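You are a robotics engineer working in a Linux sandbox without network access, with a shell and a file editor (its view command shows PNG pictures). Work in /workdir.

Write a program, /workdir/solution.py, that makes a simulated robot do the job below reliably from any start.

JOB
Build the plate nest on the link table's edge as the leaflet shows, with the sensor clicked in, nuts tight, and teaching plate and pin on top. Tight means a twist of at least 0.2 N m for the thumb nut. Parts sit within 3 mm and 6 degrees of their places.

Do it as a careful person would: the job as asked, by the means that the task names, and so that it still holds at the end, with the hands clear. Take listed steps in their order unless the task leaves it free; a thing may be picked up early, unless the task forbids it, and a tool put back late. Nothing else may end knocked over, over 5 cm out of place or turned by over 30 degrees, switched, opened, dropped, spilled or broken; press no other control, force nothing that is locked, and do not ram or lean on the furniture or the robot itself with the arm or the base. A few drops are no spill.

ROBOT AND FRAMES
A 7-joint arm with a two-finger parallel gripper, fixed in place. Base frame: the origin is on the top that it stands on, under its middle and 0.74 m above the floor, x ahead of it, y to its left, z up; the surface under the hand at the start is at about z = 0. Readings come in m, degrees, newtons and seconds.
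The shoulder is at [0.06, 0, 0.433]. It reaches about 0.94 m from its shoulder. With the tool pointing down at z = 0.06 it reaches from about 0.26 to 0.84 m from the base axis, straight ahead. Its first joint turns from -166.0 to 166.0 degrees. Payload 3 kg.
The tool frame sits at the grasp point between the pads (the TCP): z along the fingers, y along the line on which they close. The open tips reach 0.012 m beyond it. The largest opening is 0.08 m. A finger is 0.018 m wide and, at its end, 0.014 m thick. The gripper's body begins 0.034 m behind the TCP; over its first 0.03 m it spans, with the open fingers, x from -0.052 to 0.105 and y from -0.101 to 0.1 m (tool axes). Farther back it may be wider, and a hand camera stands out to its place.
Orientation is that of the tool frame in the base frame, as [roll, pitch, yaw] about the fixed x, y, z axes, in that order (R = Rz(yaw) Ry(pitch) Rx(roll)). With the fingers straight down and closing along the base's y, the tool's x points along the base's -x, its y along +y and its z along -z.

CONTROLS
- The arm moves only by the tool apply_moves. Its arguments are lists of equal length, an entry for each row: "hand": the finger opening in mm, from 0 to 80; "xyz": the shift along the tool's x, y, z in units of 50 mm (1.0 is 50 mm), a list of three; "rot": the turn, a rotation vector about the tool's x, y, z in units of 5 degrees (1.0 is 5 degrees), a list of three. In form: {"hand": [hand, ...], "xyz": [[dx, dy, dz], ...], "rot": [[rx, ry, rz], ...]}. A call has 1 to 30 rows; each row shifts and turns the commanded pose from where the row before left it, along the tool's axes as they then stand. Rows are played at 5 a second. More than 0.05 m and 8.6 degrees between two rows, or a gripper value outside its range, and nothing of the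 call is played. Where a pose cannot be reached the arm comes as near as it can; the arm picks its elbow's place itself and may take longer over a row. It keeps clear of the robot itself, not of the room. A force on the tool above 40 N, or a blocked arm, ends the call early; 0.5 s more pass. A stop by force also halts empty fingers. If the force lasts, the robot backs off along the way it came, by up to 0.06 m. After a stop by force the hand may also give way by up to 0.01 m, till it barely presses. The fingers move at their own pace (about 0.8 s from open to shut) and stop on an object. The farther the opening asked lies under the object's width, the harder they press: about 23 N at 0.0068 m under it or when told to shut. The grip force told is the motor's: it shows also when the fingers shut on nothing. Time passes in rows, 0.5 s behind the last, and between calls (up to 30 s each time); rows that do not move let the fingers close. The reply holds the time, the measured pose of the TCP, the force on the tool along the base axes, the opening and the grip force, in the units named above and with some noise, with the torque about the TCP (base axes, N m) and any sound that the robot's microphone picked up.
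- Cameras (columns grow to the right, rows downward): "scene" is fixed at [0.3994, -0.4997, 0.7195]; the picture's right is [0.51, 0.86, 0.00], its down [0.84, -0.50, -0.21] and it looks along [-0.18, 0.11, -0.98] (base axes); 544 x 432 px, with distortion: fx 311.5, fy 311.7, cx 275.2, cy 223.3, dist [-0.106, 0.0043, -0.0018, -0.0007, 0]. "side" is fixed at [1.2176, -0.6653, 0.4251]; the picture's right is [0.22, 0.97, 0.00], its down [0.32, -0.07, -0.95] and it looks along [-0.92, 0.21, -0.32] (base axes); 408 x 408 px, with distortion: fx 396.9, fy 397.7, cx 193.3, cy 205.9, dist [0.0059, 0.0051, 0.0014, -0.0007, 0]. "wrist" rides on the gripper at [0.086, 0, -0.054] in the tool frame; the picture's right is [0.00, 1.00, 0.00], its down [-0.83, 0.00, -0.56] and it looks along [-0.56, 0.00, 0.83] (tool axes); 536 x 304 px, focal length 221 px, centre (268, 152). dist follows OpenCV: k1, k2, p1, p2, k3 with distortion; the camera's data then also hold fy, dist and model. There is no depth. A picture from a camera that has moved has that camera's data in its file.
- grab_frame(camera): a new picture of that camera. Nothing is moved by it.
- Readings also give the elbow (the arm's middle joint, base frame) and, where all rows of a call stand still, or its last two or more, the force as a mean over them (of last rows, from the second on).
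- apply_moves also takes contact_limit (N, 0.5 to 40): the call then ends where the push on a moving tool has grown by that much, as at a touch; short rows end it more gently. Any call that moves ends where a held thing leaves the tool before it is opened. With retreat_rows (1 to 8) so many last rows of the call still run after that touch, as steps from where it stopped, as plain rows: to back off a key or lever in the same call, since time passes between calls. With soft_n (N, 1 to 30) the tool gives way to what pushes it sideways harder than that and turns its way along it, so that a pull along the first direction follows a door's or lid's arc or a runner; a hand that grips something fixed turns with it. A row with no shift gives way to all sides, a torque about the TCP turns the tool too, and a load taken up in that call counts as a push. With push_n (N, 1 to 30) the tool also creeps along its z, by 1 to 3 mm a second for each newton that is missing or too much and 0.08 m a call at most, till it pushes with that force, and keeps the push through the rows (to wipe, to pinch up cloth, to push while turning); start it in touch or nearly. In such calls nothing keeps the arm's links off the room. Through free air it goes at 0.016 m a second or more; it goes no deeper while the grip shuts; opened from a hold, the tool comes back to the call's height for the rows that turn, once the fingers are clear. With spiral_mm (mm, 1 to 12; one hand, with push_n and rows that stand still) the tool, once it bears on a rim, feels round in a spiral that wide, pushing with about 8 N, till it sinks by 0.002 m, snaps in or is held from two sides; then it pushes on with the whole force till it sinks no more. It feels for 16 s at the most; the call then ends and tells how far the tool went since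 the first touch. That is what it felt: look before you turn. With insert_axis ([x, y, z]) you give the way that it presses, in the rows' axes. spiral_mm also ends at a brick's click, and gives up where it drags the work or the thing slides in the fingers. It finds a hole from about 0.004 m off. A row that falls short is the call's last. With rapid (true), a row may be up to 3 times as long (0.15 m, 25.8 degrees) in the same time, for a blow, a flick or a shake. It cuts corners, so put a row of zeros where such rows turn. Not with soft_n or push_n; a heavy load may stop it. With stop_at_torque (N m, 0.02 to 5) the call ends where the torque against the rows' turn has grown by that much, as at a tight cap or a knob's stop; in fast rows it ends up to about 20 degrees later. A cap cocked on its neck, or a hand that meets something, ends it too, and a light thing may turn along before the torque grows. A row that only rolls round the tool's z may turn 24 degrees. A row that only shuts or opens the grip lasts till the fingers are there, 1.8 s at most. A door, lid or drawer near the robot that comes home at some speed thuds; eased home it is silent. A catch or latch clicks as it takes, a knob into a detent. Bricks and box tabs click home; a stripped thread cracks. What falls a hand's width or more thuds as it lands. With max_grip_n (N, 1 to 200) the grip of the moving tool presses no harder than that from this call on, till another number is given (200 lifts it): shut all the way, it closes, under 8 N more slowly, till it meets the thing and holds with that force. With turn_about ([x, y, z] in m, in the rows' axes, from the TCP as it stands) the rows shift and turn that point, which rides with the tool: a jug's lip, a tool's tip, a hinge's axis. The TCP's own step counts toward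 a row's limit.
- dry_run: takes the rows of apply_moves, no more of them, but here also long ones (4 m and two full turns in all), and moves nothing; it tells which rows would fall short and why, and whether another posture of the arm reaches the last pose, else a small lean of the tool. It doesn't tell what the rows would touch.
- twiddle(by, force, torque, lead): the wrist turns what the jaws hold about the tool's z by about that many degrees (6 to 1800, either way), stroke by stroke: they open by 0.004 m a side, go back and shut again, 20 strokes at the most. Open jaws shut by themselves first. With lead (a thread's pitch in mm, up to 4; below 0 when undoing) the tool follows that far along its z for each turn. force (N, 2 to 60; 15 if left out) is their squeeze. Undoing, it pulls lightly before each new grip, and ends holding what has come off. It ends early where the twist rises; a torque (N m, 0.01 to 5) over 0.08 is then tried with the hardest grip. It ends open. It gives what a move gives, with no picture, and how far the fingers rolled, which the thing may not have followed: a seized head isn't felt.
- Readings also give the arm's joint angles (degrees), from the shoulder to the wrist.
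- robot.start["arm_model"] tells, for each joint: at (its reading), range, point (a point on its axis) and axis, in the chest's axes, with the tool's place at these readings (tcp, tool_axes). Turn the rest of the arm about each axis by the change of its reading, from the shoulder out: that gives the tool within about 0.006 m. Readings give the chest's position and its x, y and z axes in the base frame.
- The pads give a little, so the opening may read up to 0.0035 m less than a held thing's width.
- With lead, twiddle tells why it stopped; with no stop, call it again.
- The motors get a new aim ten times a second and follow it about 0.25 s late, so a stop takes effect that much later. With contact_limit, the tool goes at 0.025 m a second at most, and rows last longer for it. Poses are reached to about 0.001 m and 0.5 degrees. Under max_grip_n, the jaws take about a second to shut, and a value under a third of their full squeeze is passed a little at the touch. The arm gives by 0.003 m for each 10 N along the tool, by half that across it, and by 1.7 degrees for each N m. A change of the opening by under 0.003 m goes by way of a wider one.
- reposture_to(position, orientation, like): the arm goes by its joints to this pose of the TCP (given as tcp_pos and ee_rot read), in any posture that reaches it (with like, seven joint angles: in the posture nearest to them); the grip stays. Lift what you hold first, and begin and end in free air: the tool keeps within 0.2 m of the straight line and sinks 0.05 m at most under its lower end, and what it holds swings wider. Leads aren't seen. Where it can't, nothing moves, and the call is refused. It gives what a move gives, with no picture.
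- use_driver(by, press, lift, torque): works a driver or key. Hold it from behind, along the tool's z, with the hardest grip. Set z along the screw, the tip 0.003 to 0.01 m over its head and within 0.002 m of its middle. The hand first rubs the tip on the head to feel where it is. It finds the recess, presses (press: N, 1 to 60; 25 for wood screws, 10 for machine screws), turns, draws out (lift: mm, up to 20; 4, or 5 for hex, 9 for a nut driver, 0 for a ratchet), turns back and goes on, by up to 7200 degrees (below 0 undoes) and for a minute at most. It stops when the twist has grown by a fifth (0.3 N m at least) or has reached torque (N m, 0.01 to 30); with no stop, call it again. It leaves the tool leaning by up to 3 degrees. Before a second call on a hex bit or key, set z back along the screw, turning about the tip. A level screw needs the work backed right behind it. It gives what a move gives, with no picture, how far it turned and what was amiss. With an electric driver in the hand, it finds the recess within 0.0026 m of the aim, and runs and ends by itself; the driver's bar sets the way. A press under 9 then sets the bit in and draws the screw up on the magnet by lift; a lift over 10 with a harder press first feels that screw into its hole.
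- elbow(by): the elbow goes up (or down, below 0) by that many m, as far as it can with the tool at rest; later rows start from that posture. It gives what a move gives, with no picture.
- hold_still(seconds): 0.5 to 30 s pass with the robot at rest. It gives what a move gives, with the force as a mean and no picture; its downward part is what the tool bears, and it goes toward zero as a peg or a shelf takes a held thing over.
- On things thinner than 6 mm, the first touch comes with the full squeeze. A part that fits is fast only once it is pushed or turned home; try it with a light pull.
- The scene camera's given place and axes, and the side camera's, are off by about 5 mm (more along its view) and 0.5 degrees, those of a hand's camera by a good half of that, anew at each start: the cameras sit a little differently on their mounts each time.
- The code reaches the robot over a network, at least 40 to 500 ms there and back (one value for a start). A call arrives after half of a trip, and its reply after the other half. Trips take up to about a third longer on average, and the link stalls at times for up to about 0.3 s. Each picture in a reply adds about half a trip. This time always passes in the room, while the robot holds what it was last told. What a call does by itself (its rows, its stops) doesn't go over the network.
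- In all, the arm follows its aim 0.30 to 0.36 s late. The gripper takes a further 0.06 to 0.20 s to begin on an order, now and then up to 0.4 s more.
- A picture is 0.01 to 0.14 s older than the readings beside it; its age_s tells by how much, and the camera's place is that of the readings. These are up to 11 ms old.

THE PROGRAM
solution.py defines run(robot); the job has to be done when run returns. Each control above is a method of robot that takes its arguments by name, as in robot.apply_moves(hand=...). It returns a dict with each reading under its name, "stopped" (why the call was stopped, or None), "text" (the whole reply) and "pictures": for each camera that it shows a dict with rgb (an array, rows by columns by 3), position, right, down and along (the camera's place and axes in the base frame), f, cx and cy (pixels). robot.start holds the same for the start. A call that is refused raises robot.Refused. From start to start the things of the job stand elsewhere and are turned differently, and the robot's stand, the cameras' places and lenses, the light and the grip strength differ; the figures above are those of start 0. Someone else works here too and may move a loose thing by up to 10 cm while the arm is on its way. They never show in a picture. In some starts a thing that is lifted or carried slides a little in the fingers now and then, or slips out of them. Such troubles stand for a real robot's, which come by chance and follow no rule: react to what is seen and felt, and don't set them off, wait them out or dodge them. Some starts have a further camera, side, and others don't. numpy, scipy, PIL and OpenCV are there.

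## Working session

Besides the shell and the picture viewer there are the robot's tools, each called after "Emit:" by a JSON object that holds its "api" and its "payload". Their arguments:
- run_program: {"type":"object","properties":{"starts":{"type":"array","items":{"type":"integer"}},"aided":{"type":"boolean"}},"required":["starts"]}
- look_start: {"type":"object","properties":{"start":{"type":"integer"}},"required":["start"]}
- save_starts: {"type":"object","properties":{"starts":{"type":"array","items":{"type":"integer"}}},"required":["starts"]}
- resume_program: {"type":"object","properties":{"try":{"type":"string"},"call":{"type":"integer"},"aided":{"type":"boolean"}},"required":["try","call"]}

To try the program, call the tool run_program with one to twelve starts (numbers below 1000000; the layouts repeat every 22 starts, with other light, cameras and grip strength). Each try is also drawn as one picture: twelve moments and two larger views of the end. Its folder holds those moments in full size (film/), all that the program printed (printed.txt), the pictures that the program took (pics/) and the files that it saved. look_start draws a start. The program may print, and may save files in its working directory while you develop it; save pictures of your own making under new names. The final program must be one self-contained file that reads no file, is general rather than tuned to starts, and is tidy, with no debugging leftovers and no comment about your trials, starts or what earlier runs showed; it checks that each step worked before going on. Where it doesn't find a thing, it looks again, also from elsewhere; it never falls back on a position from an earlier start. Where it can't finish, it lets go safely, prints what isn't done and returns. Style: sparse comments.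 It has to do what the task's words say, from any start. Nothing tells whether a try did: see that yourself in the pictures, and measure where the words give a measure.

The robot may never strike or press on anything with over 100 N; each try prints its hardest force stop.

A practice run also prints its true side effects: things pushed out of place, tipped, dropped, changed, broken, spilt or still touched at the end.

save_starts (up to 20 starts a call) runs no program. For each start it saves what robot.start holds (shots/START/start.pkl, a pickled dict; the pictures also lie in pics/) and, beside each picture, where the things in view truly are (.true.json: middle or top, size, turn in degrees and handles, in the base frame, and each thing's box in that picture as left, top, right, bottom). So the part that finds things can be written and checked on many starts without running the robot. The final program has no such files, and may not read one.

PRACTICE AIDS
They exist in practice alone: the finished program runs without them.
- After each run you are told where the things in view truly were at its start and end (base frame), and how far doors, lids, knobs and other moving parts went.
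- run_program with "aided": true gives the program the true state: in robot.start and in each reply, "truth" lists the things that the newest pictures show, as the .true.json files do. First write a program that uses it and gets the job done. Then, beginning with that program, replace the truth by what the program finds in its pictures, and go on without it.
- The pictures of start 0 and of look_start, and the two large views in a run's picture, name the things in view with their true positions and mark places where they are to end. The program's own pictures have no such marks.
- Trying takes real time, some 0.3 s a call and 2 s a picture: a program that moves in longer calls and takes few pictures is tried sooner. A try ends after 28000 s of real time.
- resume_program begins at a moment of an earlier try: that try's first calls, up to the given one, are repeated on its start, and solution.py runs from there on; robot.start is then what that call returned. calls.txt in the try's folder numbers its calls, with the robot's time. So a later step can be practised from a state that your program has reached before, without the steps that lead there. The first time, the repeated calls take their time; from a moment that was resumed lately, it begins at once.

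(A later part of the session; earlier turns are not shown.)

```bash
cd /workdir && cat src/d_view.py src/e_find.py
```

```text
# ---------------------------------------------------------------- pictures

def greenish(logs):
    green = logs[..., 1] - (logs[..., 0] + logs[..., 2]) / 2
    return (green > 0.08) & (green < 0.33) & (np.abs(logs[..., 0] - logs[..., 2]) < 0.6) & (logs[..., 1] > 4.1)


def sample(image, pixels, method=cv2.INTER_LINEAR):
    pixels = pixels.astype(np.float32)
    return cv2.remap(image, pixels.reshape(-1, pixels.shape[-2], 2), None, method, borderMode=cv2.BORDER_REPLICATE)


class Lens:
    """What the wrist pictures share: how the camera truly sits, and the colour of the table in them."""

    def __init__(self):
        self.mount = np.zeros(6)
        self.table, self.share = np.log([120.0, 132.0, 114.0]), 0.02

    def camera(self, tool):
        return tool @ CAMERA @ twist(self.mount)

    def balanced(self, logs):
        table = greenish(logs)
        if table.mean() > self.share:
            self.table, self.share = np.median(logs[table], 0), table.mean()
        logs = logs - self.table.astype(np.float32)
        table &= np.ptp(logs, axis=2) < 0.05
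        return logs - (np.float32(np.median(logs[table])) if table.mean() > 0.03 else 0)


class Sight:
    """What a camera sees from one place, with the fingers in the way."""

    def __init__(self, picture, pose, tool, gap):
        self.focal, self.centre = picture['f'], np.array([picture['cx'], picture['cy']]) - 0.5
        self.matrix = np.array([[self.focal, 0, self.centre[0]], [0, self.focal, self.centre[1]], [0, 0, 1]])
        self.size = np.array(picture['rgb'].shape[1::-1])
        self.tool, self.fingers = tool, finger_shape(round(gap))
        self.place(pose)

    def place(self, pose):
        self.pose, self.eye, self.inverse = pose, pose[:3, 3], inverse(pose)
        self.finger_row = self.project(apply(self.tool, self.fingers.corners))[:, 1].min() - 4

    def project(self, points):
        x, y, z = self.inverse[:3, :3] @ np.reshape(points, (-1, 3)).T + self.inverse[:3, 3:]
        pixels = np.stack([x, y], 1) * (self.focal / np.maximum(z, 1e-3))[:, None] + self.centre
        return pixels.reshape(np.shape(points)[:-1] + (2,))

    def frames(self, pixels, margin=3):
        x, y = (self.size - 1) / 2
        return (np.abs(pixels[..., 0] - x) < x - margin) & (np.abs(pixels[..., 1] - y) < y - margin)

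    def covers(self, centre, radius):
        local, slope = apply(self.inverse, centre), self.size / 2 / self.focal
        return np.all((np.abs(local[:2]) - slope * local[2]) / np.hypot(1, slope) < radius)

    def on_plane(self, pixels, height):
        rays = (np.reshape(pixels, (-1, 2)) - self.centre) / self.focal @ self.pose[:3, :2].T + self.pose[:3, 2]
        return self.eye + rays * (height - self.eye[2]) / np.minimum(rays[:, 2:], -1e-3)

    def shows(self, points, others):
        """Which points lie in the picture with neither a finger nor another thing before them."""
        pixels = self.project(points)
        shown = self.frames(pixels)
        blockers = [(t.bulk, t.pose, 0.3 * MM) for t in others]
        if (pixels[shown, 1] > self.finger_row).any():
            blockers.append((self.fingers, self.tool, -0.7 * MM))
        for shape, pose, slack in blockers:
            if shown.any():
                to_local = inverse(pose)
                shown[shown] = ~shape.hides(apply(to_local, self.eye), apply(to_local, points[shown]), slack)
        return shown

    def blockers(self, centre, radius, things):
        """The things that come near the line of sight to a ball."""
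        ray = centre - self.eye
        centres = np.reshape([t.centre for t in things], (-1, 3)) - self.eye
        gaps = np.linalg.norm(np.clip(centres @ ray / (ray @ ray), 0, 1)[:, None] * ray - centres, axis=1)
        line = self.eye + np.linspace(0, 1, 30)[:, None] * ray
        return [t for t, gap in zip(things, gaps) if gap < radius + t.shape.radius
                and t.bulk.depth(apply(inverse(t.pose), line)).min() < radius + 8 * MM]

    def outline(self, shape, pose, others, most=600):
        """The shape's edge samples that show: points, their normals in the picture and their lengths in pixels."""
        index, stride = shape.seen_edges(apply(inverse(pose), self.eye), most)
        index = index[self.shows(apply(pose, shape.point[index]), others)]
        points = apply(pose, shape.point[index])
        step = 1e4 * (self.project(points + 1e-4 * shape.tangent[index] @ pose[:3, :3].T) - self.project(points))
        return points, unit(step)[:, ::-1] * (1, -1), np.linalg.norm(step, axis=1) * shape.length[index] * stride

    def mask(self, things, grow=2):
        """The pixels that the fingers and these things cover."""
        mask = np.zeros(self.size[::-1], np.uint8)
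        t = np.linspace(0, 1, 9)[:, None, None, None]
        for shape, pose in [(self.fingers, self.tool)] + [(thing.bulk, thing.pose) for thing in things]:
            for solid in shape.solids:
                corners = apply(pose, solid.reshape(-1, 3))
                if len(corners) <= 8:
                    corners = (t * corners[:, None] + (1 - t) * corners).reshape(-1, 3)
                corners = corners[apply(self.inverse, corners)[:, 2] > 0.02]
                if len(corners) > 2:
                    cv2.fillConvexPoly(mask, cv2.convexHull(np.round(self.project(corners)).astype(np.int32)), 1)
        return cv2.dilate(mask, cv2.getStructuringElement(cv2.MORPH_ELLIPSE, (2 * grow + 1,) * 2)) > 0


class View(Sight):
    """A picture with its colours sorted and its edges marked."""

    def __init__(self, picture, lens, tool, gap, fixed=False):
        super().__init__(picture, lens.camera(tool), tool, gap)
        rgb = picture['rgb'].astype(np.float32)
        if fixed:
            self.place(frame(picture['position'], np.c_[picture['right'], picture['down'], picture['along']]))
        if 'dist' in picture:
            rgb = cv2.undistort(rgb, self.matrix, np.array(picture['dist']))
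        self.image = cv2.GaussianBlur(rgb, (0, 0), 0.6)
        self.colours = self._classify(lens.balanced(np.log(self.image + 6)))
        self.edges = {0: self._thin_edges()}

    def tints(self):
        """The same view with only its tints, in which shiny steel has a plain outline on the green table."""
        twin, logs = copy.copy(self), np.log(self.image + 6)
        twin.image = np.dstack([np.clip(150 + 400 * (logs @ np.float32([0.5, -1, 0.5])), 0, 255)] * 3)
        twin.edges = {0: 1.35 * twin._thin_edges()}
        return twin

    @staticmethod
    def _classify(logs):
        red, blue, bright = logs[..., 0] - logs[..., 1], logs[..., 2] - logs[..., 1], logs.max(2)
        strength, hue = np.hypot(red - 0.13, blue - 0.1), np.degrees(np.arctan2(blue - 0.1, red - 0.13))
        table = ramp(np.hypot(red, blue), 0.11, 0.06)
        grey = ramp(strength, 0.22, 0.14) * (1 - table)
        colours = {name: ramp(strength, 0.2, 0.3) * ramp(np.abs(hue - middle), width + 3, width - 3)
                   for name, middle, width in (('red', 0, 17), ('orange', -41, 23), ('yellow', -84, 20), ('blue', 125, 35))}
        dull = ramp(strength, 0.3, 0.22)
        colours.update(table=table, white=grey * ramp(bright, 0.0, 0.2),
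                       black=np.maximum(grey * ramp(bright, 0.1, -0.15), dull * ramp(bright, -0.55, -0.85)))
        ground = cv2.medianBlur(np.clip(128 + 60 * logs, 0, 255).astype(np.uint8), 31)
        odd = np.abs(logs - (ground - np.float32(128)) / 60).max(2)
        colours['steel'] = ramp(odd, 0.06, 0.16) * dull
        glint = cv2.morphologyEx(logs.mean(2), cv2.MORPH_TOPHAT, np.ones((5, 5), np.uint8))
        colours['glint'] = cv2.dilate(ramp(glint, 0.06, 0.2) * dull, np.ones((5, 5), np.uint8))
        return colours

    def _thin_edges(self):
        gx, gy = (cv2.Sobel(self.image, cv2.CV_32F, *order, scale=0.125) for order in ((1, 0), (0, 1)))
        xx, yy, xy = (gx * gx).sum(2), (gy * gy).sum(2), (gx * gy).sum(2)
        power = xx + yy + 1e-3
        self.faint = 2 * np.sqrt(np.percentile(power, 30)) + 0.012 * (self.image.mean(2) + 30)
        across = np.arctan2(2 * xy, xx - yy) / 2
        step = 1.6 * np.dstack([np.cos(across), np.sin(across)])
        pixels = np.dstack(np.meshgrid(*map(np.arange, self.size)))
        beside = np.maximum(sample(power, pixels + step), sample(power, pixels - step))
        weight = ramp(power / beside, 0.7, 1.3) / (power + 2 * self.faint ** 2)
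        return np.dstack([(xx - yy) * weight, 2 * xy * weight]).astype(np.float32)

    def edge_map(self, blur):
        """Strength and doubled angle of the picture's edges."""
        if blur not in self.edges:
            self.edges[blur] = cv2.GaussianBlur(self.edges[0], (0, 0), blur) * np.float32(np.hypot(1, blur))
        return self.edges[blur]

    def offsets(self, pixels, normals, spread):
        """How far along each normal the likeliest edge lies, and how much it counts."""
        steps = np.arange(-int(10 * spread) - 4, int(10 * spread) + 5) * 0.25
        line = pixels[:, None] + steps[:, None] * normals[:, None]
        sideways = normals[:, None, ::-1] * (1, -1)
        profile = sum(sample(self.image, line + k * sideways, cv2.INTER_CUBIC) for k in (-1, 0, 1)) / 3
        slope = np.linalg.norm(profile[:, 4:] - profile[:, :-4], axis=2)
        before, slope, after, steps = slope[:, :-2], slope[:, 1:-1], slope[:, 2:], steps[3:-3]
        faint = sample(self.faint, pixels[None])[0][:, None]
        worth = (slope >= before) * (slope > after) * (slope > faint) * slope / (slope + 3 * faint)
        best = np.arange(len(pixels)), np.argmax(worth * np.exp(-0.5 * (steps / (1.5 * spread)) ** 2), axis=1)
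        bend = np.minimum(before[best] - 2 * slope[best] + after[best], -1e-6)
        offsets = steps[best[1]] + 0.25 * np.clip(0.5 * (before[best] - after[best]) / bend, -1, 1)
        return offsets, worth[best] / (1 + (offsets / (0.8 * spread)) ** 2) ** 2


# ---------------------------------------------------------------- fitting shapes to pictures

def leeway_of(*values):
    return np.array(values) * np.repeat([MM, DEG], 3)


LYING = leeway_of(20, 20, 0.01, 0.01, 0.01, 30)
LEANING = leeway_of(20, 20, 20, 30, 30, 30)
MOUNT = leeway_of(3, 3, 3, 0.3, 0.3, 0.3)


def sweep(thing, poses, moves, views, others, blur=0, most=90):
    """Edge and colour agreement, and the pixels of edge behind it, for each pose shifted by each move."""
    edge, length, colour, area = np.zeros((4, len(poses), len(moves)))
    centres = np.array([apply(pose, thing.shape.centre) for pose in poses])
    radius = thing.shape.radius + np.linalg.norm(centres - centres.mean(0), axis=1).max()
    for view in views:
        if not view.covers(centres.mean(0), radius):
            continue
        depth = max(apply(view.inverse, centres.mean(0))[2], 0.05)
        near = view.blockers(centres.mean(0), radius, others)
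        edges = view.edge_map(round(2 * blur * view.focal / depth) / 2)
        for i, pose in enumerate(poses):
            points, normals, lengths = view.outline(thing.shape, pose, near, most)
            if len(points):
                pixels = view.project(points + moves[:, None])
                doubled = np.c_[normals[:, 0] ** 2 - normals[:, 1] ** 2, 2 * normals[:, 0] * normals[:, 1]]
                weights = view.frames(pixels) * lengths
                edge[i] += np.sum(np.sum(sample(edges, pixels) * doubled, 2) * weights, 1)
                length[i] += weights.sum(1)
                spots = apply(pose, thing.spots)
                spots = spots[view.shows(spots, near)]
                if len(spots):
                    pixels = view.project(spots + moves[:, None])
                    weights = view.frames(pixels) / depth
                    colour[i] += np.sum(sample(view.colours[thing.colour], pixels) * weights, 1)
                    area[i] += weights.sum(1)
    return edge / (length + 25), colour / (area + 10), length


def judge(thing, pose, views, others):
    return [float(x[0, 0]) for x in sweep(thing, [pose], np.zeros((1, 3)), views, others, most=600)]


def equations(view, shape, pose, pivot, others, spread):
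    """Normal equations for a twist of the shape in the pivot's frame, followed by a twist of the camera."""
    points, normals, lengths = view.outline(shape, pose, others)
    if len(points) < 4:
        return np.zeros((12, 12)), np.zeros(12)
    offsets, weights = view.offsets(view.project(points), normals, spread)
    local = apply(view.inverse, points)
    slope = np.c_[normals, -np.sum(normals * local[:, :2], 1) / local[:, 2]] * view.focal / local[:, 2:]
    turned = slope @ (inverse(pivot) @ view.pose)[:3, :3].T
    J = np.c_[turned, np.cross(apply(inverse(pivot), points), turned), -slope, -np.cross(local, slope)]
    weights = weights * np.minimum(lengths, 5) / 3
    return J.T @ (J * weights[:, None]), J.T @ (weights * offsets)


def refine(shape, pose, views, others, leeway, pivot, spread):
    """Pulls a pose onto the edges in the pictures; leeway is how far it may shift and turn in the pivot's frame."""
    change, start, centre = np.zeros(6), inverse(pivot) @ pose, apply(pose, shape.centre)
    views = [(view, view.blockers(centre, shape.radius, others)) for view in views if view.covers(centre, shape.radius)]
    for spread in np.geomspace(spread, 0.7, 5).tolist() + [0.7]:
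        H, g = np.diag(leeway ** -2.0), -change / leeway ** 2
        for view, near in views:
            matrix, vector = equations(view, shape, pose, pivot @ shift(*change[:3]), near, spread)
            H, g = H + matrix[:6, :6], g + vector[:6]
        change = change + np.linalg.solve(H, g)
        pose = pivot @ twist(change) @ start
    return pose


def calibrate(lens, thing, views, others, spread):
    """Fits the camera's seat together with the place of a thing that was seen from several sides."""
    weights = np.r_[LYING, MOUNT] ** -2.0
    for spread in np.geomspace(spread, 0.7, 24):
        H, g, pivot = np.diag(weights), -weights * np.r_[np.zeros(6), lens.mount], shift(*thing.centre)
        for view in views:
            matrix, vector = equations(view, thing.shape, thing.pose, pivot, others, spread)
            H, g = H + matrix, g + vector
        change = np.linalg.solve(H, g)
        thing.pose = pivot @ twist(change[:6]) @ inverse(pivot) @ thing.pose
        lens.mount = lens.mount + change[6:]
        for view in views:
            view.place(lens.camera(view.tool))


# ---------------------------------------------------------------- finding things

def disc(radius, step):
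    count = int(radius / step)
    moves = grid(*[np.arange(-count, count + 1) * step] * 2, [0.0])
    return moves[np.linalg.norm(moves, axis=1) <= radius + 1e-9]


def headings(thing, rest, step):
    """The ways a thing can be turned while it lies in one of its rests."""
    span = 2 * np.pi / max(thing.fold, 1)
    count = 1 if abs(rest[2, 2]) > 0.9 and not thing.fold else int(np.ceil(span * thing.shape.radius / step))
    return [turn(z=span * i / count) @ rest for i in range(count)]
< truncated lines 284-295 >
...norm(view.eye - poses[0][:3, 3]) for view in views)
    spread = np.clip(0.7 * step * views[0].focal / depth, 1.2, 6)
    ranked = [shift(*moves[scores[i].argmax()]) @ poses[i] for i in np.argsort(-scores.max(1))[:8]]
    best = list(itertools.islice(filter(possible or np.any, ranked), 2)) or ranked[:1]
    return max((polish(thing, pose, views, others, leeway, axes, spread) for pose in best), key=lambda fit: fit.score)


def polish(thing, pose, views, others, leeway, axes=None, spread=2.0):
    views = suited(views, thing, pose)
    refined = refine(thing.shape, pose, views, others, leeway, frame(apply(pose, thing.shape.centre), axes), spread)
    if not thing.fold:
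        refined = refined @ turn(z=-rotvec(inverse(pose) @ refined)[2])
    return Fit(thing, refined, views, others)


def leaning(thing, pose, views, others, possible):
    """The best fit near a pose for a thing that has come to rest at a slant."""
    step, cube = max(4 * MM, thing.shape.radius / 10), grid(*[np.arange(-3, 4)] * 3)
    for tilts, spin, moves in (((0, 15, 30, 45), 14, step * (cube + 2 * UP)), ((0, 8, 16), 6, step / 2 * cube)):
        spins = (0, spin, -spin) if thing.fold or not upright(pose) else (0,)
        turns = [turn(*way) @ turn(z=a * DEG) for i, tilt in enumerate(tilts) for way in compass(tilt * DEG, 1 + 5 * i) for a in spins]
        poses = [about(apply(pose, thing.shape.centre), motion) @ pose for motion in turns]
        fit = search(thing, poses, moves, np.ptp(moves) / 8, views, others, LEANING, possible=possible)
        pose = fit.pose
    return best_way_round(thing, fit, views, others, LEANING)


def best_way_round(thing, fit, views, others, leeway, handicap=0.0):
    rivals = [polish(thing, pose, views, others, leeway, spread=3) for pose in thing.lookalikes(fit.pose)]
    return max([fit] + rivals, key=lambda rival: rival.score - handicap * (rival is not fit))


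class Fit:
    """How well a pose agrees with the pictures: enough to be sure, to be likely, or to be present where it was expected."""

    def __init__(self, thing, pose, views, others):
        self.pose = pose
        self.edge, self.colour, self.pixels = judge(thing, pose, views, others)
        self.score = self.edge + 0.3 * self.colour
        self.sure = self.edge > 0.27 and self.pixels > 9000 * thing.shape.radius
        if thing.kind == 'sensor':
            lens = lens_agreement(thing, pose, views, others)
            self.score, self.sure = self.score + 0.25 * lens, self.sure and (lens > 0.15 or upright(pose))
        tinted = self.colour > (0.2 if thing.colour == 'steel' else 0.3)
        self.likely = (self.edge > 0.14 and tinted) or (self.sure and self.edge > 0.45 and thing.kind != 'guide')
        self.present = self.likely or (self.edge > 0.33 and self.pixels > 80)

    def __repr__(self):
        return f'e{self.edge:.2f} c{self.colour:.2f} px{self.pixels:.0f} at {(self.pose[:3, 3] / MM).round(1)} up{self.pose[2, 2]:.2f}'


def lens_agreement(sensor, pose, views, others):
    """Above 0 if the lens, darker than its rim or else glaring, shows at the end where this pose has it."""
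    votes = [0.0]
    for view, (height, side) in itertools.product(views, ((0.0, -1), (sensor.shape.high[2], 1))):
        end = apply(pose, [(0, 0, height)])
        ray = view.eye - end[0]
        if side * unit(ray) @ pose[:3, 2] > 0.24 and np.linalg.norm(ray) < 0.33 and view.shows(end, others)[0]:
            rings = [view.project(end + np.array(compass(radius * MM, 8)) @ pose[:3, :3].T) for radius in (1.2, 6.3)]
            middle, rim = (np.log(np.median(sample(view.image, pixels)[0], 0) + (6, 6, 30)) for pixels in rings)
            votes.append(side * (2 * ramp(max(rim[0] - middle[0], middle[2] - rim[2]), 0.15, 0.4) - 1))
    return np.mean(votes)


def distinct(points, apart):
    kept = []
    for point in points:
        if all(np.linalg.norm(point - other) > apart for other in kept):
            kept.append(point)
    return kept


class Scene:
    """Where everything is believed to be."""

    def __init__(self):
        self.link = Thing('link table', LINK, 'black')
        self.leaflet = Thing('leaflet', LEAFLET, 'white', bulk=LEAFLET_BULK)
        self.holder = Thing('parts holder', HOLDER, 'white')
        self.stand = Thing('stand', STAND, 'black')
        self.stand.pose = np.eye(4)
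        self.parts = kit()
        self.table, self.letdowns, self.bumps = np.zeros((0, 2), np.float32), [], []
        self.give_berth(wide=True)

    def give_berth(self, wide):
        self.wide, self.leaflet.berth, self.stand.berth = (True, 8 * MM, 5 * MM) if wide else (False, 3 * MM, 2 * MM)

    def known(self, *but):
        things = [self.stand, self.leaflet, self.link, self.holder] + self.parts
        return [t for t in things if t.pose is not None and t not in but]

    def missing(self):
        parts = sorted(self.parts, key=lambda t: (t.colour == 'steel', t.colour == 'black', -t.shape.radius))
        return [t for t in [self.leaflet, self.link, self.holder] + parts if t.pose is None]

    def add_table(self, view):
        green = cv2.erode(((view.colours['table'] > 0.9) & ~view.mask([], 6)).astype(np.uint8), np.ones((5, 5), np.uint8))
        _, labels, stats, _ = cv2.connectedComponentsWithStats(green)
        points = view.on_plane(np.argwhere((labels > 0) & (stats[labels, 4] > 2000))[:, ::-1], 0)[:, :2]
        points = np.vstack([self.table, points[np.linalg.norm(points, axis=1) < 1.3]])
        if len(points):
            self.table = cv2.convexHull(points.astype(np.float32))[:, 0]

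    def inland(self, points):
        """Distance from the table's edge, below 0 beyond it."""
        inward = unit(np.roll(self.table, -1, 0) - self.table)[:, ::-1] * (-1, 1)
        return (np.atleast_2d(points)[:, :2] @ inward.T - np.sum(self.table * inward, 1)).min(1)

    def room_for(self, thing, pose):
        """Whether a thing could lie there: on the table, in nothing else and not right under the link table's top."""
        centre = apply(pose, thing.shape.centre)
        if sum(kind == thing.kind and np.linalg.norm(centre - place) < 0.015 for kind, place in self.letdowns) > 2:
            return False
        if np.linalg.norm(centre[:2]) > 1.05 and thing in self.parts or apply(pose, thing.shape.corners)[:, 2].min() < -4 * MM:
            return False
        points = np.vstack([apply(pose, thinned(thing.skin, 300)), centre, np.maximum(centre, (-np.inf, -np.inf, 0.038))])
        return self.inland(centre)[0] > -0.01 and all(
            t.bulk.depth(apply(inverse(t.pose), points)).min() > -3.5 * MM - t.berth for t in self.known(thing))

    def link_fits(self, views):
        """The link table shows by its red dot on black."""
        dot, seeds = np.array([-70, 72.1, LINK_Z]) * MM, []
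        for view in views:
            dark = cv2.blur(view.colours['black'], (25, 25))
            red = (view.colours['red'] > 0.5) & ~view.mask(self.known())
            _, _, stats, middles = cv2.connectedComponentsWithStats(red.astype(np.uint8))
            for middle, area in zip(middles[1:], stats[1:, 4]):
                seed = view.on_plane(middle, dot[2])[0]
                size = area * (apply(view.inverse, seed)[2] / view.focal) ** 2 / (np.pi * (7 * MM) ** 2)
                if 0.3 < size < 8 and area > 3 and self.inland(seed)[0] > 0:
                    seeds.append((-sample(dark, middle[None, None])[0, 0], tuple(seed)))
        for seed in distinct([np.array(seed) for _, seed in sorted(seeds)], 8 * MM)[:4]:
            poses = [shift(*seed) @ turn(z=a) @ shift(*-dot) for a in np.arange(0, 360, 4) * DEG]
            yield search(self.link, poses, disc(5 * MM, 5 * MM), 5 * MM, views, self.known())

    def leaflet_fits(self, views):
        """The leaflet is the one big white sheet, with table round it."""
        def sheet(places):
            return np.c_[0.21 * places[:, 0], -0.096 + 0.153 * places[:, 1], 0.265 * np.maximum(places[:, 1], 0)]

        face = sheet(grid(np.linspace(-0.93, 0.93, 6), [0.04, 0.3, 0.6, 0.95]))
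        round_it = sheet(np.vstack([grid(np.linspace(-0.93, 0.93, 8), [-0.12]), grid([-1.08, 1.08], [0.05, 0.25, 0.5])]))
        maps = []
        for view in views:
            free, white, table = ~view.mask(self.known()), view.colours['white'], view.colours['table']
            maps.append([cv2.blur((m * free).astype(np.float32), (9, 9)) for m in (white - 3 * table, table - white)])

        def ranked(places, yaws):
            votes = np.zeros((len(yaws), len(places)))
            for (view, pair), (i, yaw) in itertools.product(zip(views, maps), enumerate(yaws)):
                for vote, points in zip(pair, (face, round_it)):
                    pixels = view.project(apply(turn(z=yaw), points) + places[:, None])
                    votes[i] += np.sum(sample(vote, pixels) * view.frames(pixels), 1)
            return [(places[votes[i].argmax()], yaws[i]) for i in np.argsort(-votes.max(1))]

        places = disc(1.1, 0.03)
        for place, yaw in ranked(places[self.inland(places) > -0.05], np.arange(0, 360, 10) * DEG)[:3]:
            place, yaw = ranked(place + disc(0.05, 0.007), yaw + np.arange(-8, 9, 2) * DEG)[0]
            poses = [shift(*place) @ turn(z=yaw + a * DEG) for a in range(-4, 5)]
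            yield search(self.leaflet, poses, disc(0.025, 4 * MM), 4 * MM, views, self.known())

    def patches(self, views, colour, heights, width, others):
        """Places where the pictures agree on a patch of colour that nothing known accounts for, the best first."""
        cell, low = 3 * MM, self.table.min(0)
        size = np.ceil((self.table.max(0) - low) / cell).astype(int)
        columns, rows = np.arange(size[0], dtype=np.float32), np.arange(size[1], dtype=np.float32)[:, None]
        votes = np.zeros((size[1], size[0], 2), np.float32)
        for view in views:
            free = (~view.mask(others)).astype(np.float32)
            layers = np.dstack([view.colours[colour] * free, free])
            for height in heights:
                to_view = view.matrix @ view.inverse[:3] @ [[cell, 0, low[0]], [0, cell, low[1]], [0, 0, height], [0, 0, 1]]
                depth = float(to_view[2, 0]) * columns + float(to_view[2, 1]) * rows + float(to_view[2, 2])
                weight = (depth > 0.03) * (0.8 / len(heights) / np.maximum(depth, 0.15))
                votes += weight[..., None] * cv2.warpPerspective(layers, to_view, size, flags=cv2.WARP_INVERSE_MAP | 1)
        votes = cv2.GaussianBlur(votes, (0, 0), 0.25 * width / cell)
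        share = votes[..., 0] / (votes[..., 1] + 1)
        share -= 0.95 * cv2.GaussianBlur(share, (0, 0), 1.4 * width / cell)
        peaks = np.argwhere((share > 0.1) & (share >= cv2.dilate(share, np.ones((5, 5), np.uint8))))
        peaks = peaks[np.argsort(-share[tuple(peaks.T)])]
        places = np.c_[low + cell * peaks[:, ::-1], np.zeros(len(peaks))]
        return distinct(places[self.inland(places) > 0][:60], 0.5 * width)

    def levels(self, thing):
        """The flat tops that a fallen part may lie on: their heights, and the things that they belong to."""
        tops = [(self.link, LINK_Z), (self.link, BRACKET_Z), (self.holder, 18.6)]
        tops += [(part, part.shape.solids[0][1, 0, 2] / MM) for part in self.parts if part.fold == 2]
        return [(t.pose[2, 3] + height * MM, t) for t, height in tops if t in self.known(thing)]

    def seeds(self, thing, views, fallen, level=0.0, support=None):
        size, others = thing.shape.high - thing.shape.low, self.known(thing)
        if support:
            others = [t for t in others if t.colour == thing.colour != 'black' or t.shape.radius < 0.04]
        heights = level + np.array([0.15, 0.55] if fallen else [0.3, 0.65]) * size[2]
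        seeds = self.patches(views, thing.colour, heights, size[:2].mean(), others)
        if thing.colour == 'steel':
            seeds = distinct(self.patches(views, 'glint', level + size[2:], 8 * MM, others)[:8] + seeds[:10], 5 * MM)
        seeds = [seed + level * UP for seed in seeds]
        if support:
            seeds = [s for s in seeds if support.shape.depth(apply(inverse(support.pose), [s - 2 * MM * UP]))[0] < 0]
        return seeds[:{'steel': 18, 'black': 12}.get(thing.colour, 4) // (3 if support else 1)]

    def nearest(self, views, place):
        views = [view for view in views if view.shows(place[None] + 0.02 * UP, [self.leaflet]).all()]
        return sorted(views, key=lambda view: np.linalg.norm(view.eye - place))[:4]

    def resting_fits(self, thing, views, fallen):
        step, others = max(2.5 * MM, thing.shape.radius / 16), self.known(thing)
        moves, possible = disc(0.5 * thing.shape.radius + 3 * MM, step), functools.partial(self.room_for, thing)
        for level in [(0.0, None)] + self.levels(thing) * fallen:
            for seed in self.seeds(thing, views, fallen, *level):
                near = self.nearest(views, seed)
                for rest in thing.rests[:None if fallen else 1] if near else ():
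                    poses = [shift(*seed) @ pose for pose in headings(thing, rest, 2.5 * step)]
                    vague = thing.colour in ('black', 'steel')
                    if not vague or sweep(thing, poses[::3], moves, suited(near, thing, rest), others, step / 2, 40)[0].max() > 0.1:
                        yield search(thing, poses, moves, step, near, others, possible=possible)

    def leaning_fits(self, thing, views, rough):
        """From rough fits that lie close to something else."""
        others, possible, tried = self.known(thing), functools.partial(self.room_for, thing), []
        for fit in rough:
            centre = apply(fit.pose, thing.shape.centre)
            near = self.nearest(views, centre)
            close = any(t.bulk.depth(apply(inverse(t.pose), [centre]))[0] < thing.shape.radius + 5 * MM for t in others)
            repeat = any(distance(fit.pose, pose) < 0.3 * thing.shape.radius and fit.pose[:3, 2] @ pose[:3, 2] > 0.9 for pose in tried)
            if close and near and not repeat and len(tried) < 3:
                tried.append(fit.pose)
                fit = leaning(thing, fit.pose, near, others, possible)
                fit.score -= 0.08
                yield fit

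    def fits(self, thing, views, fallen, last=None):
        """Places for a thing, the best first. One that may have fallen can lie any way up, and on or against something."""
        def rank(fit):
            return -fit.score + (0 if last is None else 0.5 * max(np.linalg.norm((fit.pose[:3, 3] - last)[:2]) - 0.15, 0))

        if thing is self.link or thing is self.leaflet:
            return sorted(self.link_fits(views) if thing is self.link else self.leaflet_fits(views), key=rank)
        fits = sorted(self.resting_fits(thing, views, fallen), key=rank)
        if last is not None and fits and not (fits[0].edge > 0.5 and fits[0].sure):
            fits += self.leaning_fits(thing, views, fits[:10])
        return sorted(fits, key=rank)
```

```bash
cd /workdir && sed -n 12,32p src/e_find.py && cat src/f_room.py src/g_look.py
```

```text
    """The ways a thing can be turned while it lies in one of its rests."""
    span = 2 * np.pi / max(thing.fold, 1)
    count = 1 if abs(rest[2, 2]) > 0.9 and not thing.fold else int(np.ceil(span * thing.shape.radius / step))
    return [turn(z=span * i / count) @ rest for i in range(count)]


def suited(views, thing, pose):
    on_table = thing.colour == 'steel' and not upright(pose) and pose[2, 3] < 12 * MM
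    return [view.tints for view in views] if on_table else views


def search(thing, poses, moves, step, views, others, leeway=LYING, axes=None, possible=None):
    """The best fit near any of the poses shifted by any of the moves."""
    edge, colour, _ = sweep(thing, poses, moves, suited(views, thing, poses[0]), others, 0.6 * step, 50)
    scores = edge + 0.6 * colour
    depth = min(np.linalg.norm(view.eye - poses[0][:3, 3]) for view in views)
    spread = np.clip(0.7 * step * views[0].focal / depth, 1.2, 6)
    ranked = [shift(*moves[scores[i].argmax()]) @ poses[i] for i in np.argsort(-scores.max(1))[:8]]
    best = list(itertools.islice(filter(possible or np.any, ranked), 2)) or ranked[:1]
    return max((polish(thing, pose, views, others, leeway, axes, spread) for pose in best), key=lambda fit: fit.score)



# ---------------------------------------------------------------- free space

AMPLE = 20 * MM


class Room:
    """The space that the known things leave for the arm."""

    def __init__(self, things, model):
        self.things, self.model = things, model
        self.skins = [apply(t.pose, t.skin) for t in things]
        self.low = np.array([skin.min(0) - t.berth for skin, t in zip(self.skins, things)])
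        self.high = np.array([skin.max(0) + t.berth for skin, t in zip(self.skins, things)])

    def _near(self, low, high):
        index = np.flatnonzero(np.all((self.low < high + AMPLE) & (self.high > low - AMPLE), axis=1))
        return [(self.things[i], self.skins[i]) for i in index]

    def gap(self, shape, pose):
        """The distance from a shape to the nearest thing, up to AMPLE."""
        corners, to_local, gap = apply(pose, shape.corners), inverse(pose), AMPLE
        for thing, skin in self._near(corners.min(0), corners.max(0)):
            local = to_local[:3, :3] @ skin.T + to_local[:3, 3:]
            beyond = np.maximum(shape.low[:, None] - local, local - shape.high[:, None]).max(0)
            local = local[:, beyond < gap + thing.berth]
            if local.size:
                gap = min(gap, shape.depth(local.T).min() - thing.berth)
        return gap

    def hand_gap(self, tool, opening):
        """What is left between the hand and anything else; below 0 if it comes too near."""
        fingers = finger_shape(round(opening))
        if apply(tool, fingers.corners)[:, 2].min() < 0.5 * MM or apply(tool, HAND.corners)[:, 2].min() < 2.5 * MM:
            return -AMPLE
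        gap = self.gap(fingers, tool) - 0.7 * MM
        return gap if gap < 0 else min(gap, self.gap(HAND, tool) - 3 * MM)

    def arm_clear(self, joints):
        centres, radii = self.model.links(joints)
        return np.all(centres[:, 2] > radii + 0.01) and all(
            np.all(t.bulk.depth(apply(inverse(t.pose), centres)) > radii)
            for t, _ in self._near((centres - radii[:, None]).min(0), (centres + radii[:, None]).max(0)))

    def posture(self, tool, seed=None, flip=0):
        """Joint angles that reach the pose with the arm clear, or None."""
        joints = self.model.reach(tool, flip) if seed is None else self.model.solve(tool, seed, slack=3.5 * DEG)
        return joints if joints is not None and self.arm_clear(joints) else None

    def margin(self, tool, opening, load):
        gap = self.hand_gap(tool, opening)
        return gap if load is None or gap < 0 else min(gap, self.gap(load.shape, tool @ load.grip))

    def line_clear(self, start, end, opening, load):
        """Whether a straight move keeps its distance, as far as its ends allow."""
        count = int(distance(start, end) / 0.015) + 2
        margins = [self.margin(blend(start, end, i / count), opening, load) for i in range(count + 1)]
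        return min(margins[1:-1]) > min(margins[0], margins[-1], 5 * MM) - 1 * MM

    def swing_clear(self, start, end, opening, load, floor):
        count = int(np.abs(end - start) @ [0.8, 0.8, 0.6, 0.5, 0.25, 0.25, 0.15] / 0.025) + 1
        for i in sorted(range(count + 1), key=lambda i: abs(i - count / 2)):
            joints = start + (end - start) * i / count
            tool = self.model.forward(joints)[0]
            if tool[2, 3] < floor or self.margin(tool, opening, load) < 12 * MM or not self.arm_clear(joints):
                return False
        return True

    def lifts(self, tool, height, opening, load, seed=None):
        """A pose at least that high, and its joint angles, that a straight line from the tool leads to."""
        outward = (tool[:3, 3] - self.model.shoulder) * (1, 1, 0)
        radius, rise = np.linalg.norm(outward), max(height - tool[2, 3], 0)
        ease = np.clip(np.clip(radius, 0.36, 0.7) - radius, -rise, rise) * unit(outward)
        for move in [np.zeros(3), ease, -0.8 * rise * tool[:3, 2] * (1, 1, 0)] + compass(0.7 * rise, 8 * (rise > 0.05)):
            pose = shift(*move) @ raised(tool, rise)
            joints = self.posture(pose, seed) if self.margin(pose, opening, load) > 12 * MM else None
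            if joints is not None and (not rise or self.line_clear(tool, pose, opening, load)):
                return pose, joints
        return None

    def route(self, start, joints, goal, opening, load, floor, like=None):
        """The lowest way to the goal: where to rise to, and the postures to swing through from there."""
        for height in (0.0, 0.12, 0.15, 0.19, 0.24, 0.29, 0.34, 0.38):
            first = self.lifts(start, max(height, floor), opening, load, joints)
            last = first and self.lifts(goal, max(height, floor), opening, load, like)
            if last and self.swing_clear(first[1], last[1], opening, load, max(floor - 0.025, 0.07)):
                swing = last[1] - first[1]
                hops = int(np.abs(swing) @ [1, 0.5, 1, 0.3, 0.2, 0.2, 0.1] / (75 * DEG)) + 1
                postures = [first[1] + swing * i / hops for i in range(1, hops)]
                return first[0], [(self.model.forward(q)[0], q) for q in postures] + [last]
        return None


# ---------------------------------------------------------------- moving about and looking

class Trouble(Exception):
    """A step went wrong and has to be begun afresh."""


class Replan(Exception):
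    """Things do not lie quite as the plan had them."""


class Hopeless(Exception):
    """The job cannot be finished."""


class Explorer:
    """Moves the hand through free space and keeps the scene up to date from its pictures."""

    def __init__(self, robot):
        self.robot, self.arm, self.lens, self.scene = robot, Arm(robot), Lens(), Scene()
        self.optics = robot.start['pictures']['wrist']
        self.overview = View(robot.start['pictures']['scene'], Lens(), self.arm.pose, self.arm.gap, fixed=True)
        self.scene.add_table(self.overview)
        self.views, self.held, self.last_seen = [], None, {}

    def room(self, *but):
        return Room(self.scene.known(self.held, *but), self.arm.model)

    def floor(self):
        """Until the tall things are known the hand stays above them."""
        return 0.33 if self.scene.leaflet.pose is None or self.scene.link.pose is None else 0.0

    def travel(self, goal, opening=None, like=None):
        arm = self.arm
        opening = arm.opening if opening is None else opening
        width = arm.gap if self.held else max(opening, arm.gap)
        route = self.room().route(arm.pose, arm.joints, goal, width, self.held, self.floor(), like)
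        if route is None:
            raise Trouble('there is no free way for the arm')
        rise, swings = route
        if distance(rise, arm.pose) > 2 * MM or opening != arm.opening:
            self.move([rise], opening)
        for pose, joints in swings:
            try:
                arm.reposture(pose, joints)
            except self.robot.Refused:
                arm.play([arm.model.forward(q)[0] for q in np.linspace(arm.joints, joints, 9)[1:-1]] + [pose] * 3, step=0.03)
            if arm.reading['stopped'] or distance(arm.pose, pose) > 0.02:
                arm.aim = arm.pose
                raise Trouble('the arm was stopped on its way')
        if distance(arm.aim, goal) > 0.1 * MM:
            self.move([goal] * 3)

    def move(self, poses, opening=None, **options):
        if not self.arm.play(poses, opening, **options):
            raise Trouble('the arm was stopped on its way')

    def look(self):
        if self.held:
            self.held.pose = self.arm.pose @ self.held.grip
        picture = self.robot.grab_frame(camera='wrist')['pictures']['wrist']
        view = View(picture, self.lens, self.arm.pose, self.arm.gap + 2 * bool(self.held))
        self.views = self.views[-19:] + [view]
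        return view

    def viewpoints(self, aim, ranges):
        """Sights of a point from all round."""
        for span, pitch, yaw in itertools.product(ranges, (30, 5), range(0, 360, 40)):
            camera = self.lens.camera(tool_pose((0, 0, 0), yaw * DEG, pitch * DEG))
            place = aim - span * unit(camera[:3, 2] - 0.12 * camera[:3, 1]) - camera[:3, 3]
            place[2] = max(place[2], self.floor())
            tool = tool_pose(place, yaw * DEG, pitch * DEG)
            yield Sight(self.optics, self.lens.camera(tool), tool, 80)

    def visit(self, sights, worth):
        """Takes a picture from the best of the sights that the arm can get to."""
        room, options = self.room(), []
        for value, sight in sorted(((worth(s), s) for s in sights), key=lambda pair: -pair[0]):
            joints = room.posture(sight.tool) if value > 0 and room.hand_gap(sight.tool, 80) > 14 * MM else None
            if joints is not None:
                options.append((value / (1 + 0.08 * np.abs(joints - self.arm.joints).sum()), sight.tool))
            if len(options) == 8:
                break
        for _, tool in sorted(options, key=lambda option: -option[0]):
            if room.route(self.arm.pose, self.arm.joints, tool, 80, None, self.floor()):
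                self.travel(tool, 80)
                return self.look()
        return None

    def look_closer(self, thing):
        spots, others = apply(thing.pose, thing.spots), self.scene.known(thing)
        before = [unit(view.eye - thing.centre) for view in self.views if view.shows(spots, others).mean() > 0.5]

        def worth(sight):
            ray = sight.eye - thing.centre
            novelty = min([np.linalg.norm(unit(ray) - earlier) for earlier in before] + [0.6])
            return sight.shows(spots, others).mean() ** 2 * (0.2 + novelty) / np.linalg.norm(ray)

        span = 0.15 + 1.5 * thing.shape.radius
        return self.visit(self.viewpoints(thing.centre, (span, span + 0.06)), worth)

    def look_further(self, centre, radius, span):
        """Looks at the stretch of table that has been seen least."""
        scene, shoulder = self.scene, self.arm.model.shoulder
        cells = disc(0.9, 0.03) + (shoulder[0], shoulder[1], 0.015)
        cells = cells[scene.inland(cells) > 0]
        for thing in scene.known():
            cells = cells[thing.bulk.depth(apply(inverse(thing.pose), cells)) > 3 * MM]
        tall = [t for t in scene.known() if t.shape.radius > 0.12]

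        def seen(sight):
            return sight.shows(cells, tall) * (0.4 / np.linalg.norm(cells - sight.eye, axis=1)) ** 2

        need = np.exp(-1.5 * sum(map(seen, self.views), np.zeros(len(cells))))
        need /= 1 + (np.linalg.norm((cells - centre)[:, :2], axis=1) / radius) ** 4
        cells, need = cells[need > 0.03 * need.max()], need[need > 0.03 * need.max()]
        nearby = np.linalg.norm(cells[::3, None] - cells, axis=2) < 0.35 * span
        aims = distinct(cells[::3][np.argsort(-(nearby @ need))], 0.4 * span)[:3]
        sights = [sight for aim in aims for sight in self.viewpoints(aim, [span])]
        return self.visit(sights, lambda sight: need @ np.minimum(seen(sight), 1))

    def locate(self, thing, fits, fallen):
        """Gives a thing the best place that the pictures offer, and tells how well it fits."""
        key = thing.kind, thing.colour
        if key not in fits:
            views = self.views + [self.overview] * (thing is self.scene.leaflet)
            fits[key] = self.scene.fits(thing, views, fallen, self.last_seen.get(thing))
        for fit in fits[key]:
            if fit.likely and self.scene.room_for(thing, fit.pose):
                thing.pose = fit.pose
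                return fit
        return None

    def confirm(self, thing, fits, fallen):
        """Finds a thing; where the pictures leave a doubt it looks from nearer."""
        doubted = []
        for _ in range(4):
            thing.pose = None
            fit = self.locate(thing, fits, fallen)
            note(thing, fit)
            if fit is None or sum(distance(fit.pose, pose) < 0.012 for pose in doubted) > 1:
                return
            if fit.sure and (doubted or upright(fit.pose) and not fallen):
                return
            doubted.append(fit.pose)
            if self.look_closer(thing):
                fits.clear()
            elif fit.sure or thing not in self.last_seen:
                return
            else:
                self.scene.letdowns += [(thing.kind, thing.centre)] * 3
        thing.pose = None

    def survey(self, things, centre, radius, fallen=False):
        """Looks over the table till these things are found, or more pictures bring nothing."""
        for count in range(14):
            fits = {}
            for thing in self.scene.missing():
                if thing in things and self.views:
                    self.confirm(thing, fits, thing in self.scene.parts and (fallen or count % 3 == 2))
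            if all(thing.pose is not None for thing in things):
                return True
            wide = count % 4 == 3 if fallen else count < 6
            view = self.look_further(centre, radius * (1 + count / 6), 0.4 if wide or self.floor() else 0.23)
            if view:
                self.scene.add_table(view)
        return False

    def explore(self):
        scene = self.scene
        guess = max(scene.link_fits([self.overview]), key=lambda fit: fit.score, default=None)
        centre = guess.pose[:3, 3] if guess and guess.likely else self.arm.pose[:3, 3]
        note('guess', guess)
        if not self.survey([scene.link, scene.leaflet], centre, 0.3):
            raise Trouble('the link table and the leaflet were not both found')
        self.calibrate()
        self.survey(scene.missing(), scene.link.centre, 0.42)
        scene.leaflet.pose = polish(scene.leaflet, scene.leaflet.pose, self.views, scene.known(scene.leaflet), LYING, spread=4).pose

    def calibrate(self):
        """Learns how the camera sits from pictures of the link table with only the last joint turned."""
        link, views, room = self.scene.link, [], self.room()
        place = apply(link.pose, (0, 0, 0.155))
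        outward = np.arctan2(*(place - self.arm.model.shoulder)[1::-1])
        for roll in (-190, -100, -10, 80):
            tool = tool_pose(place, outward + (180 - roll) * DEG)
            if room.hand_gap(tool, 80) > 13 * MM and room.posture(tool) is not None:
                self.travel(tool, 80)
                views.append(self.look())
        for spread in (12, 20, 8):
            calibrate(self.lens, link, views, self.scene.known(link), spread)
            if Fit(link, link.pose, views, self.scene.known(link)).edge > 0.45:
                break
        for view in self.views:
            view.place(self.lens.camera(view.tool))
        note('mount', (self.lens.mount[:3] / MM).round(2), (self.lens.mount[3:] / DEG).round(2),
             [Fit(link, link.pose, [view], self.scene.known(link)) for view in views])
```

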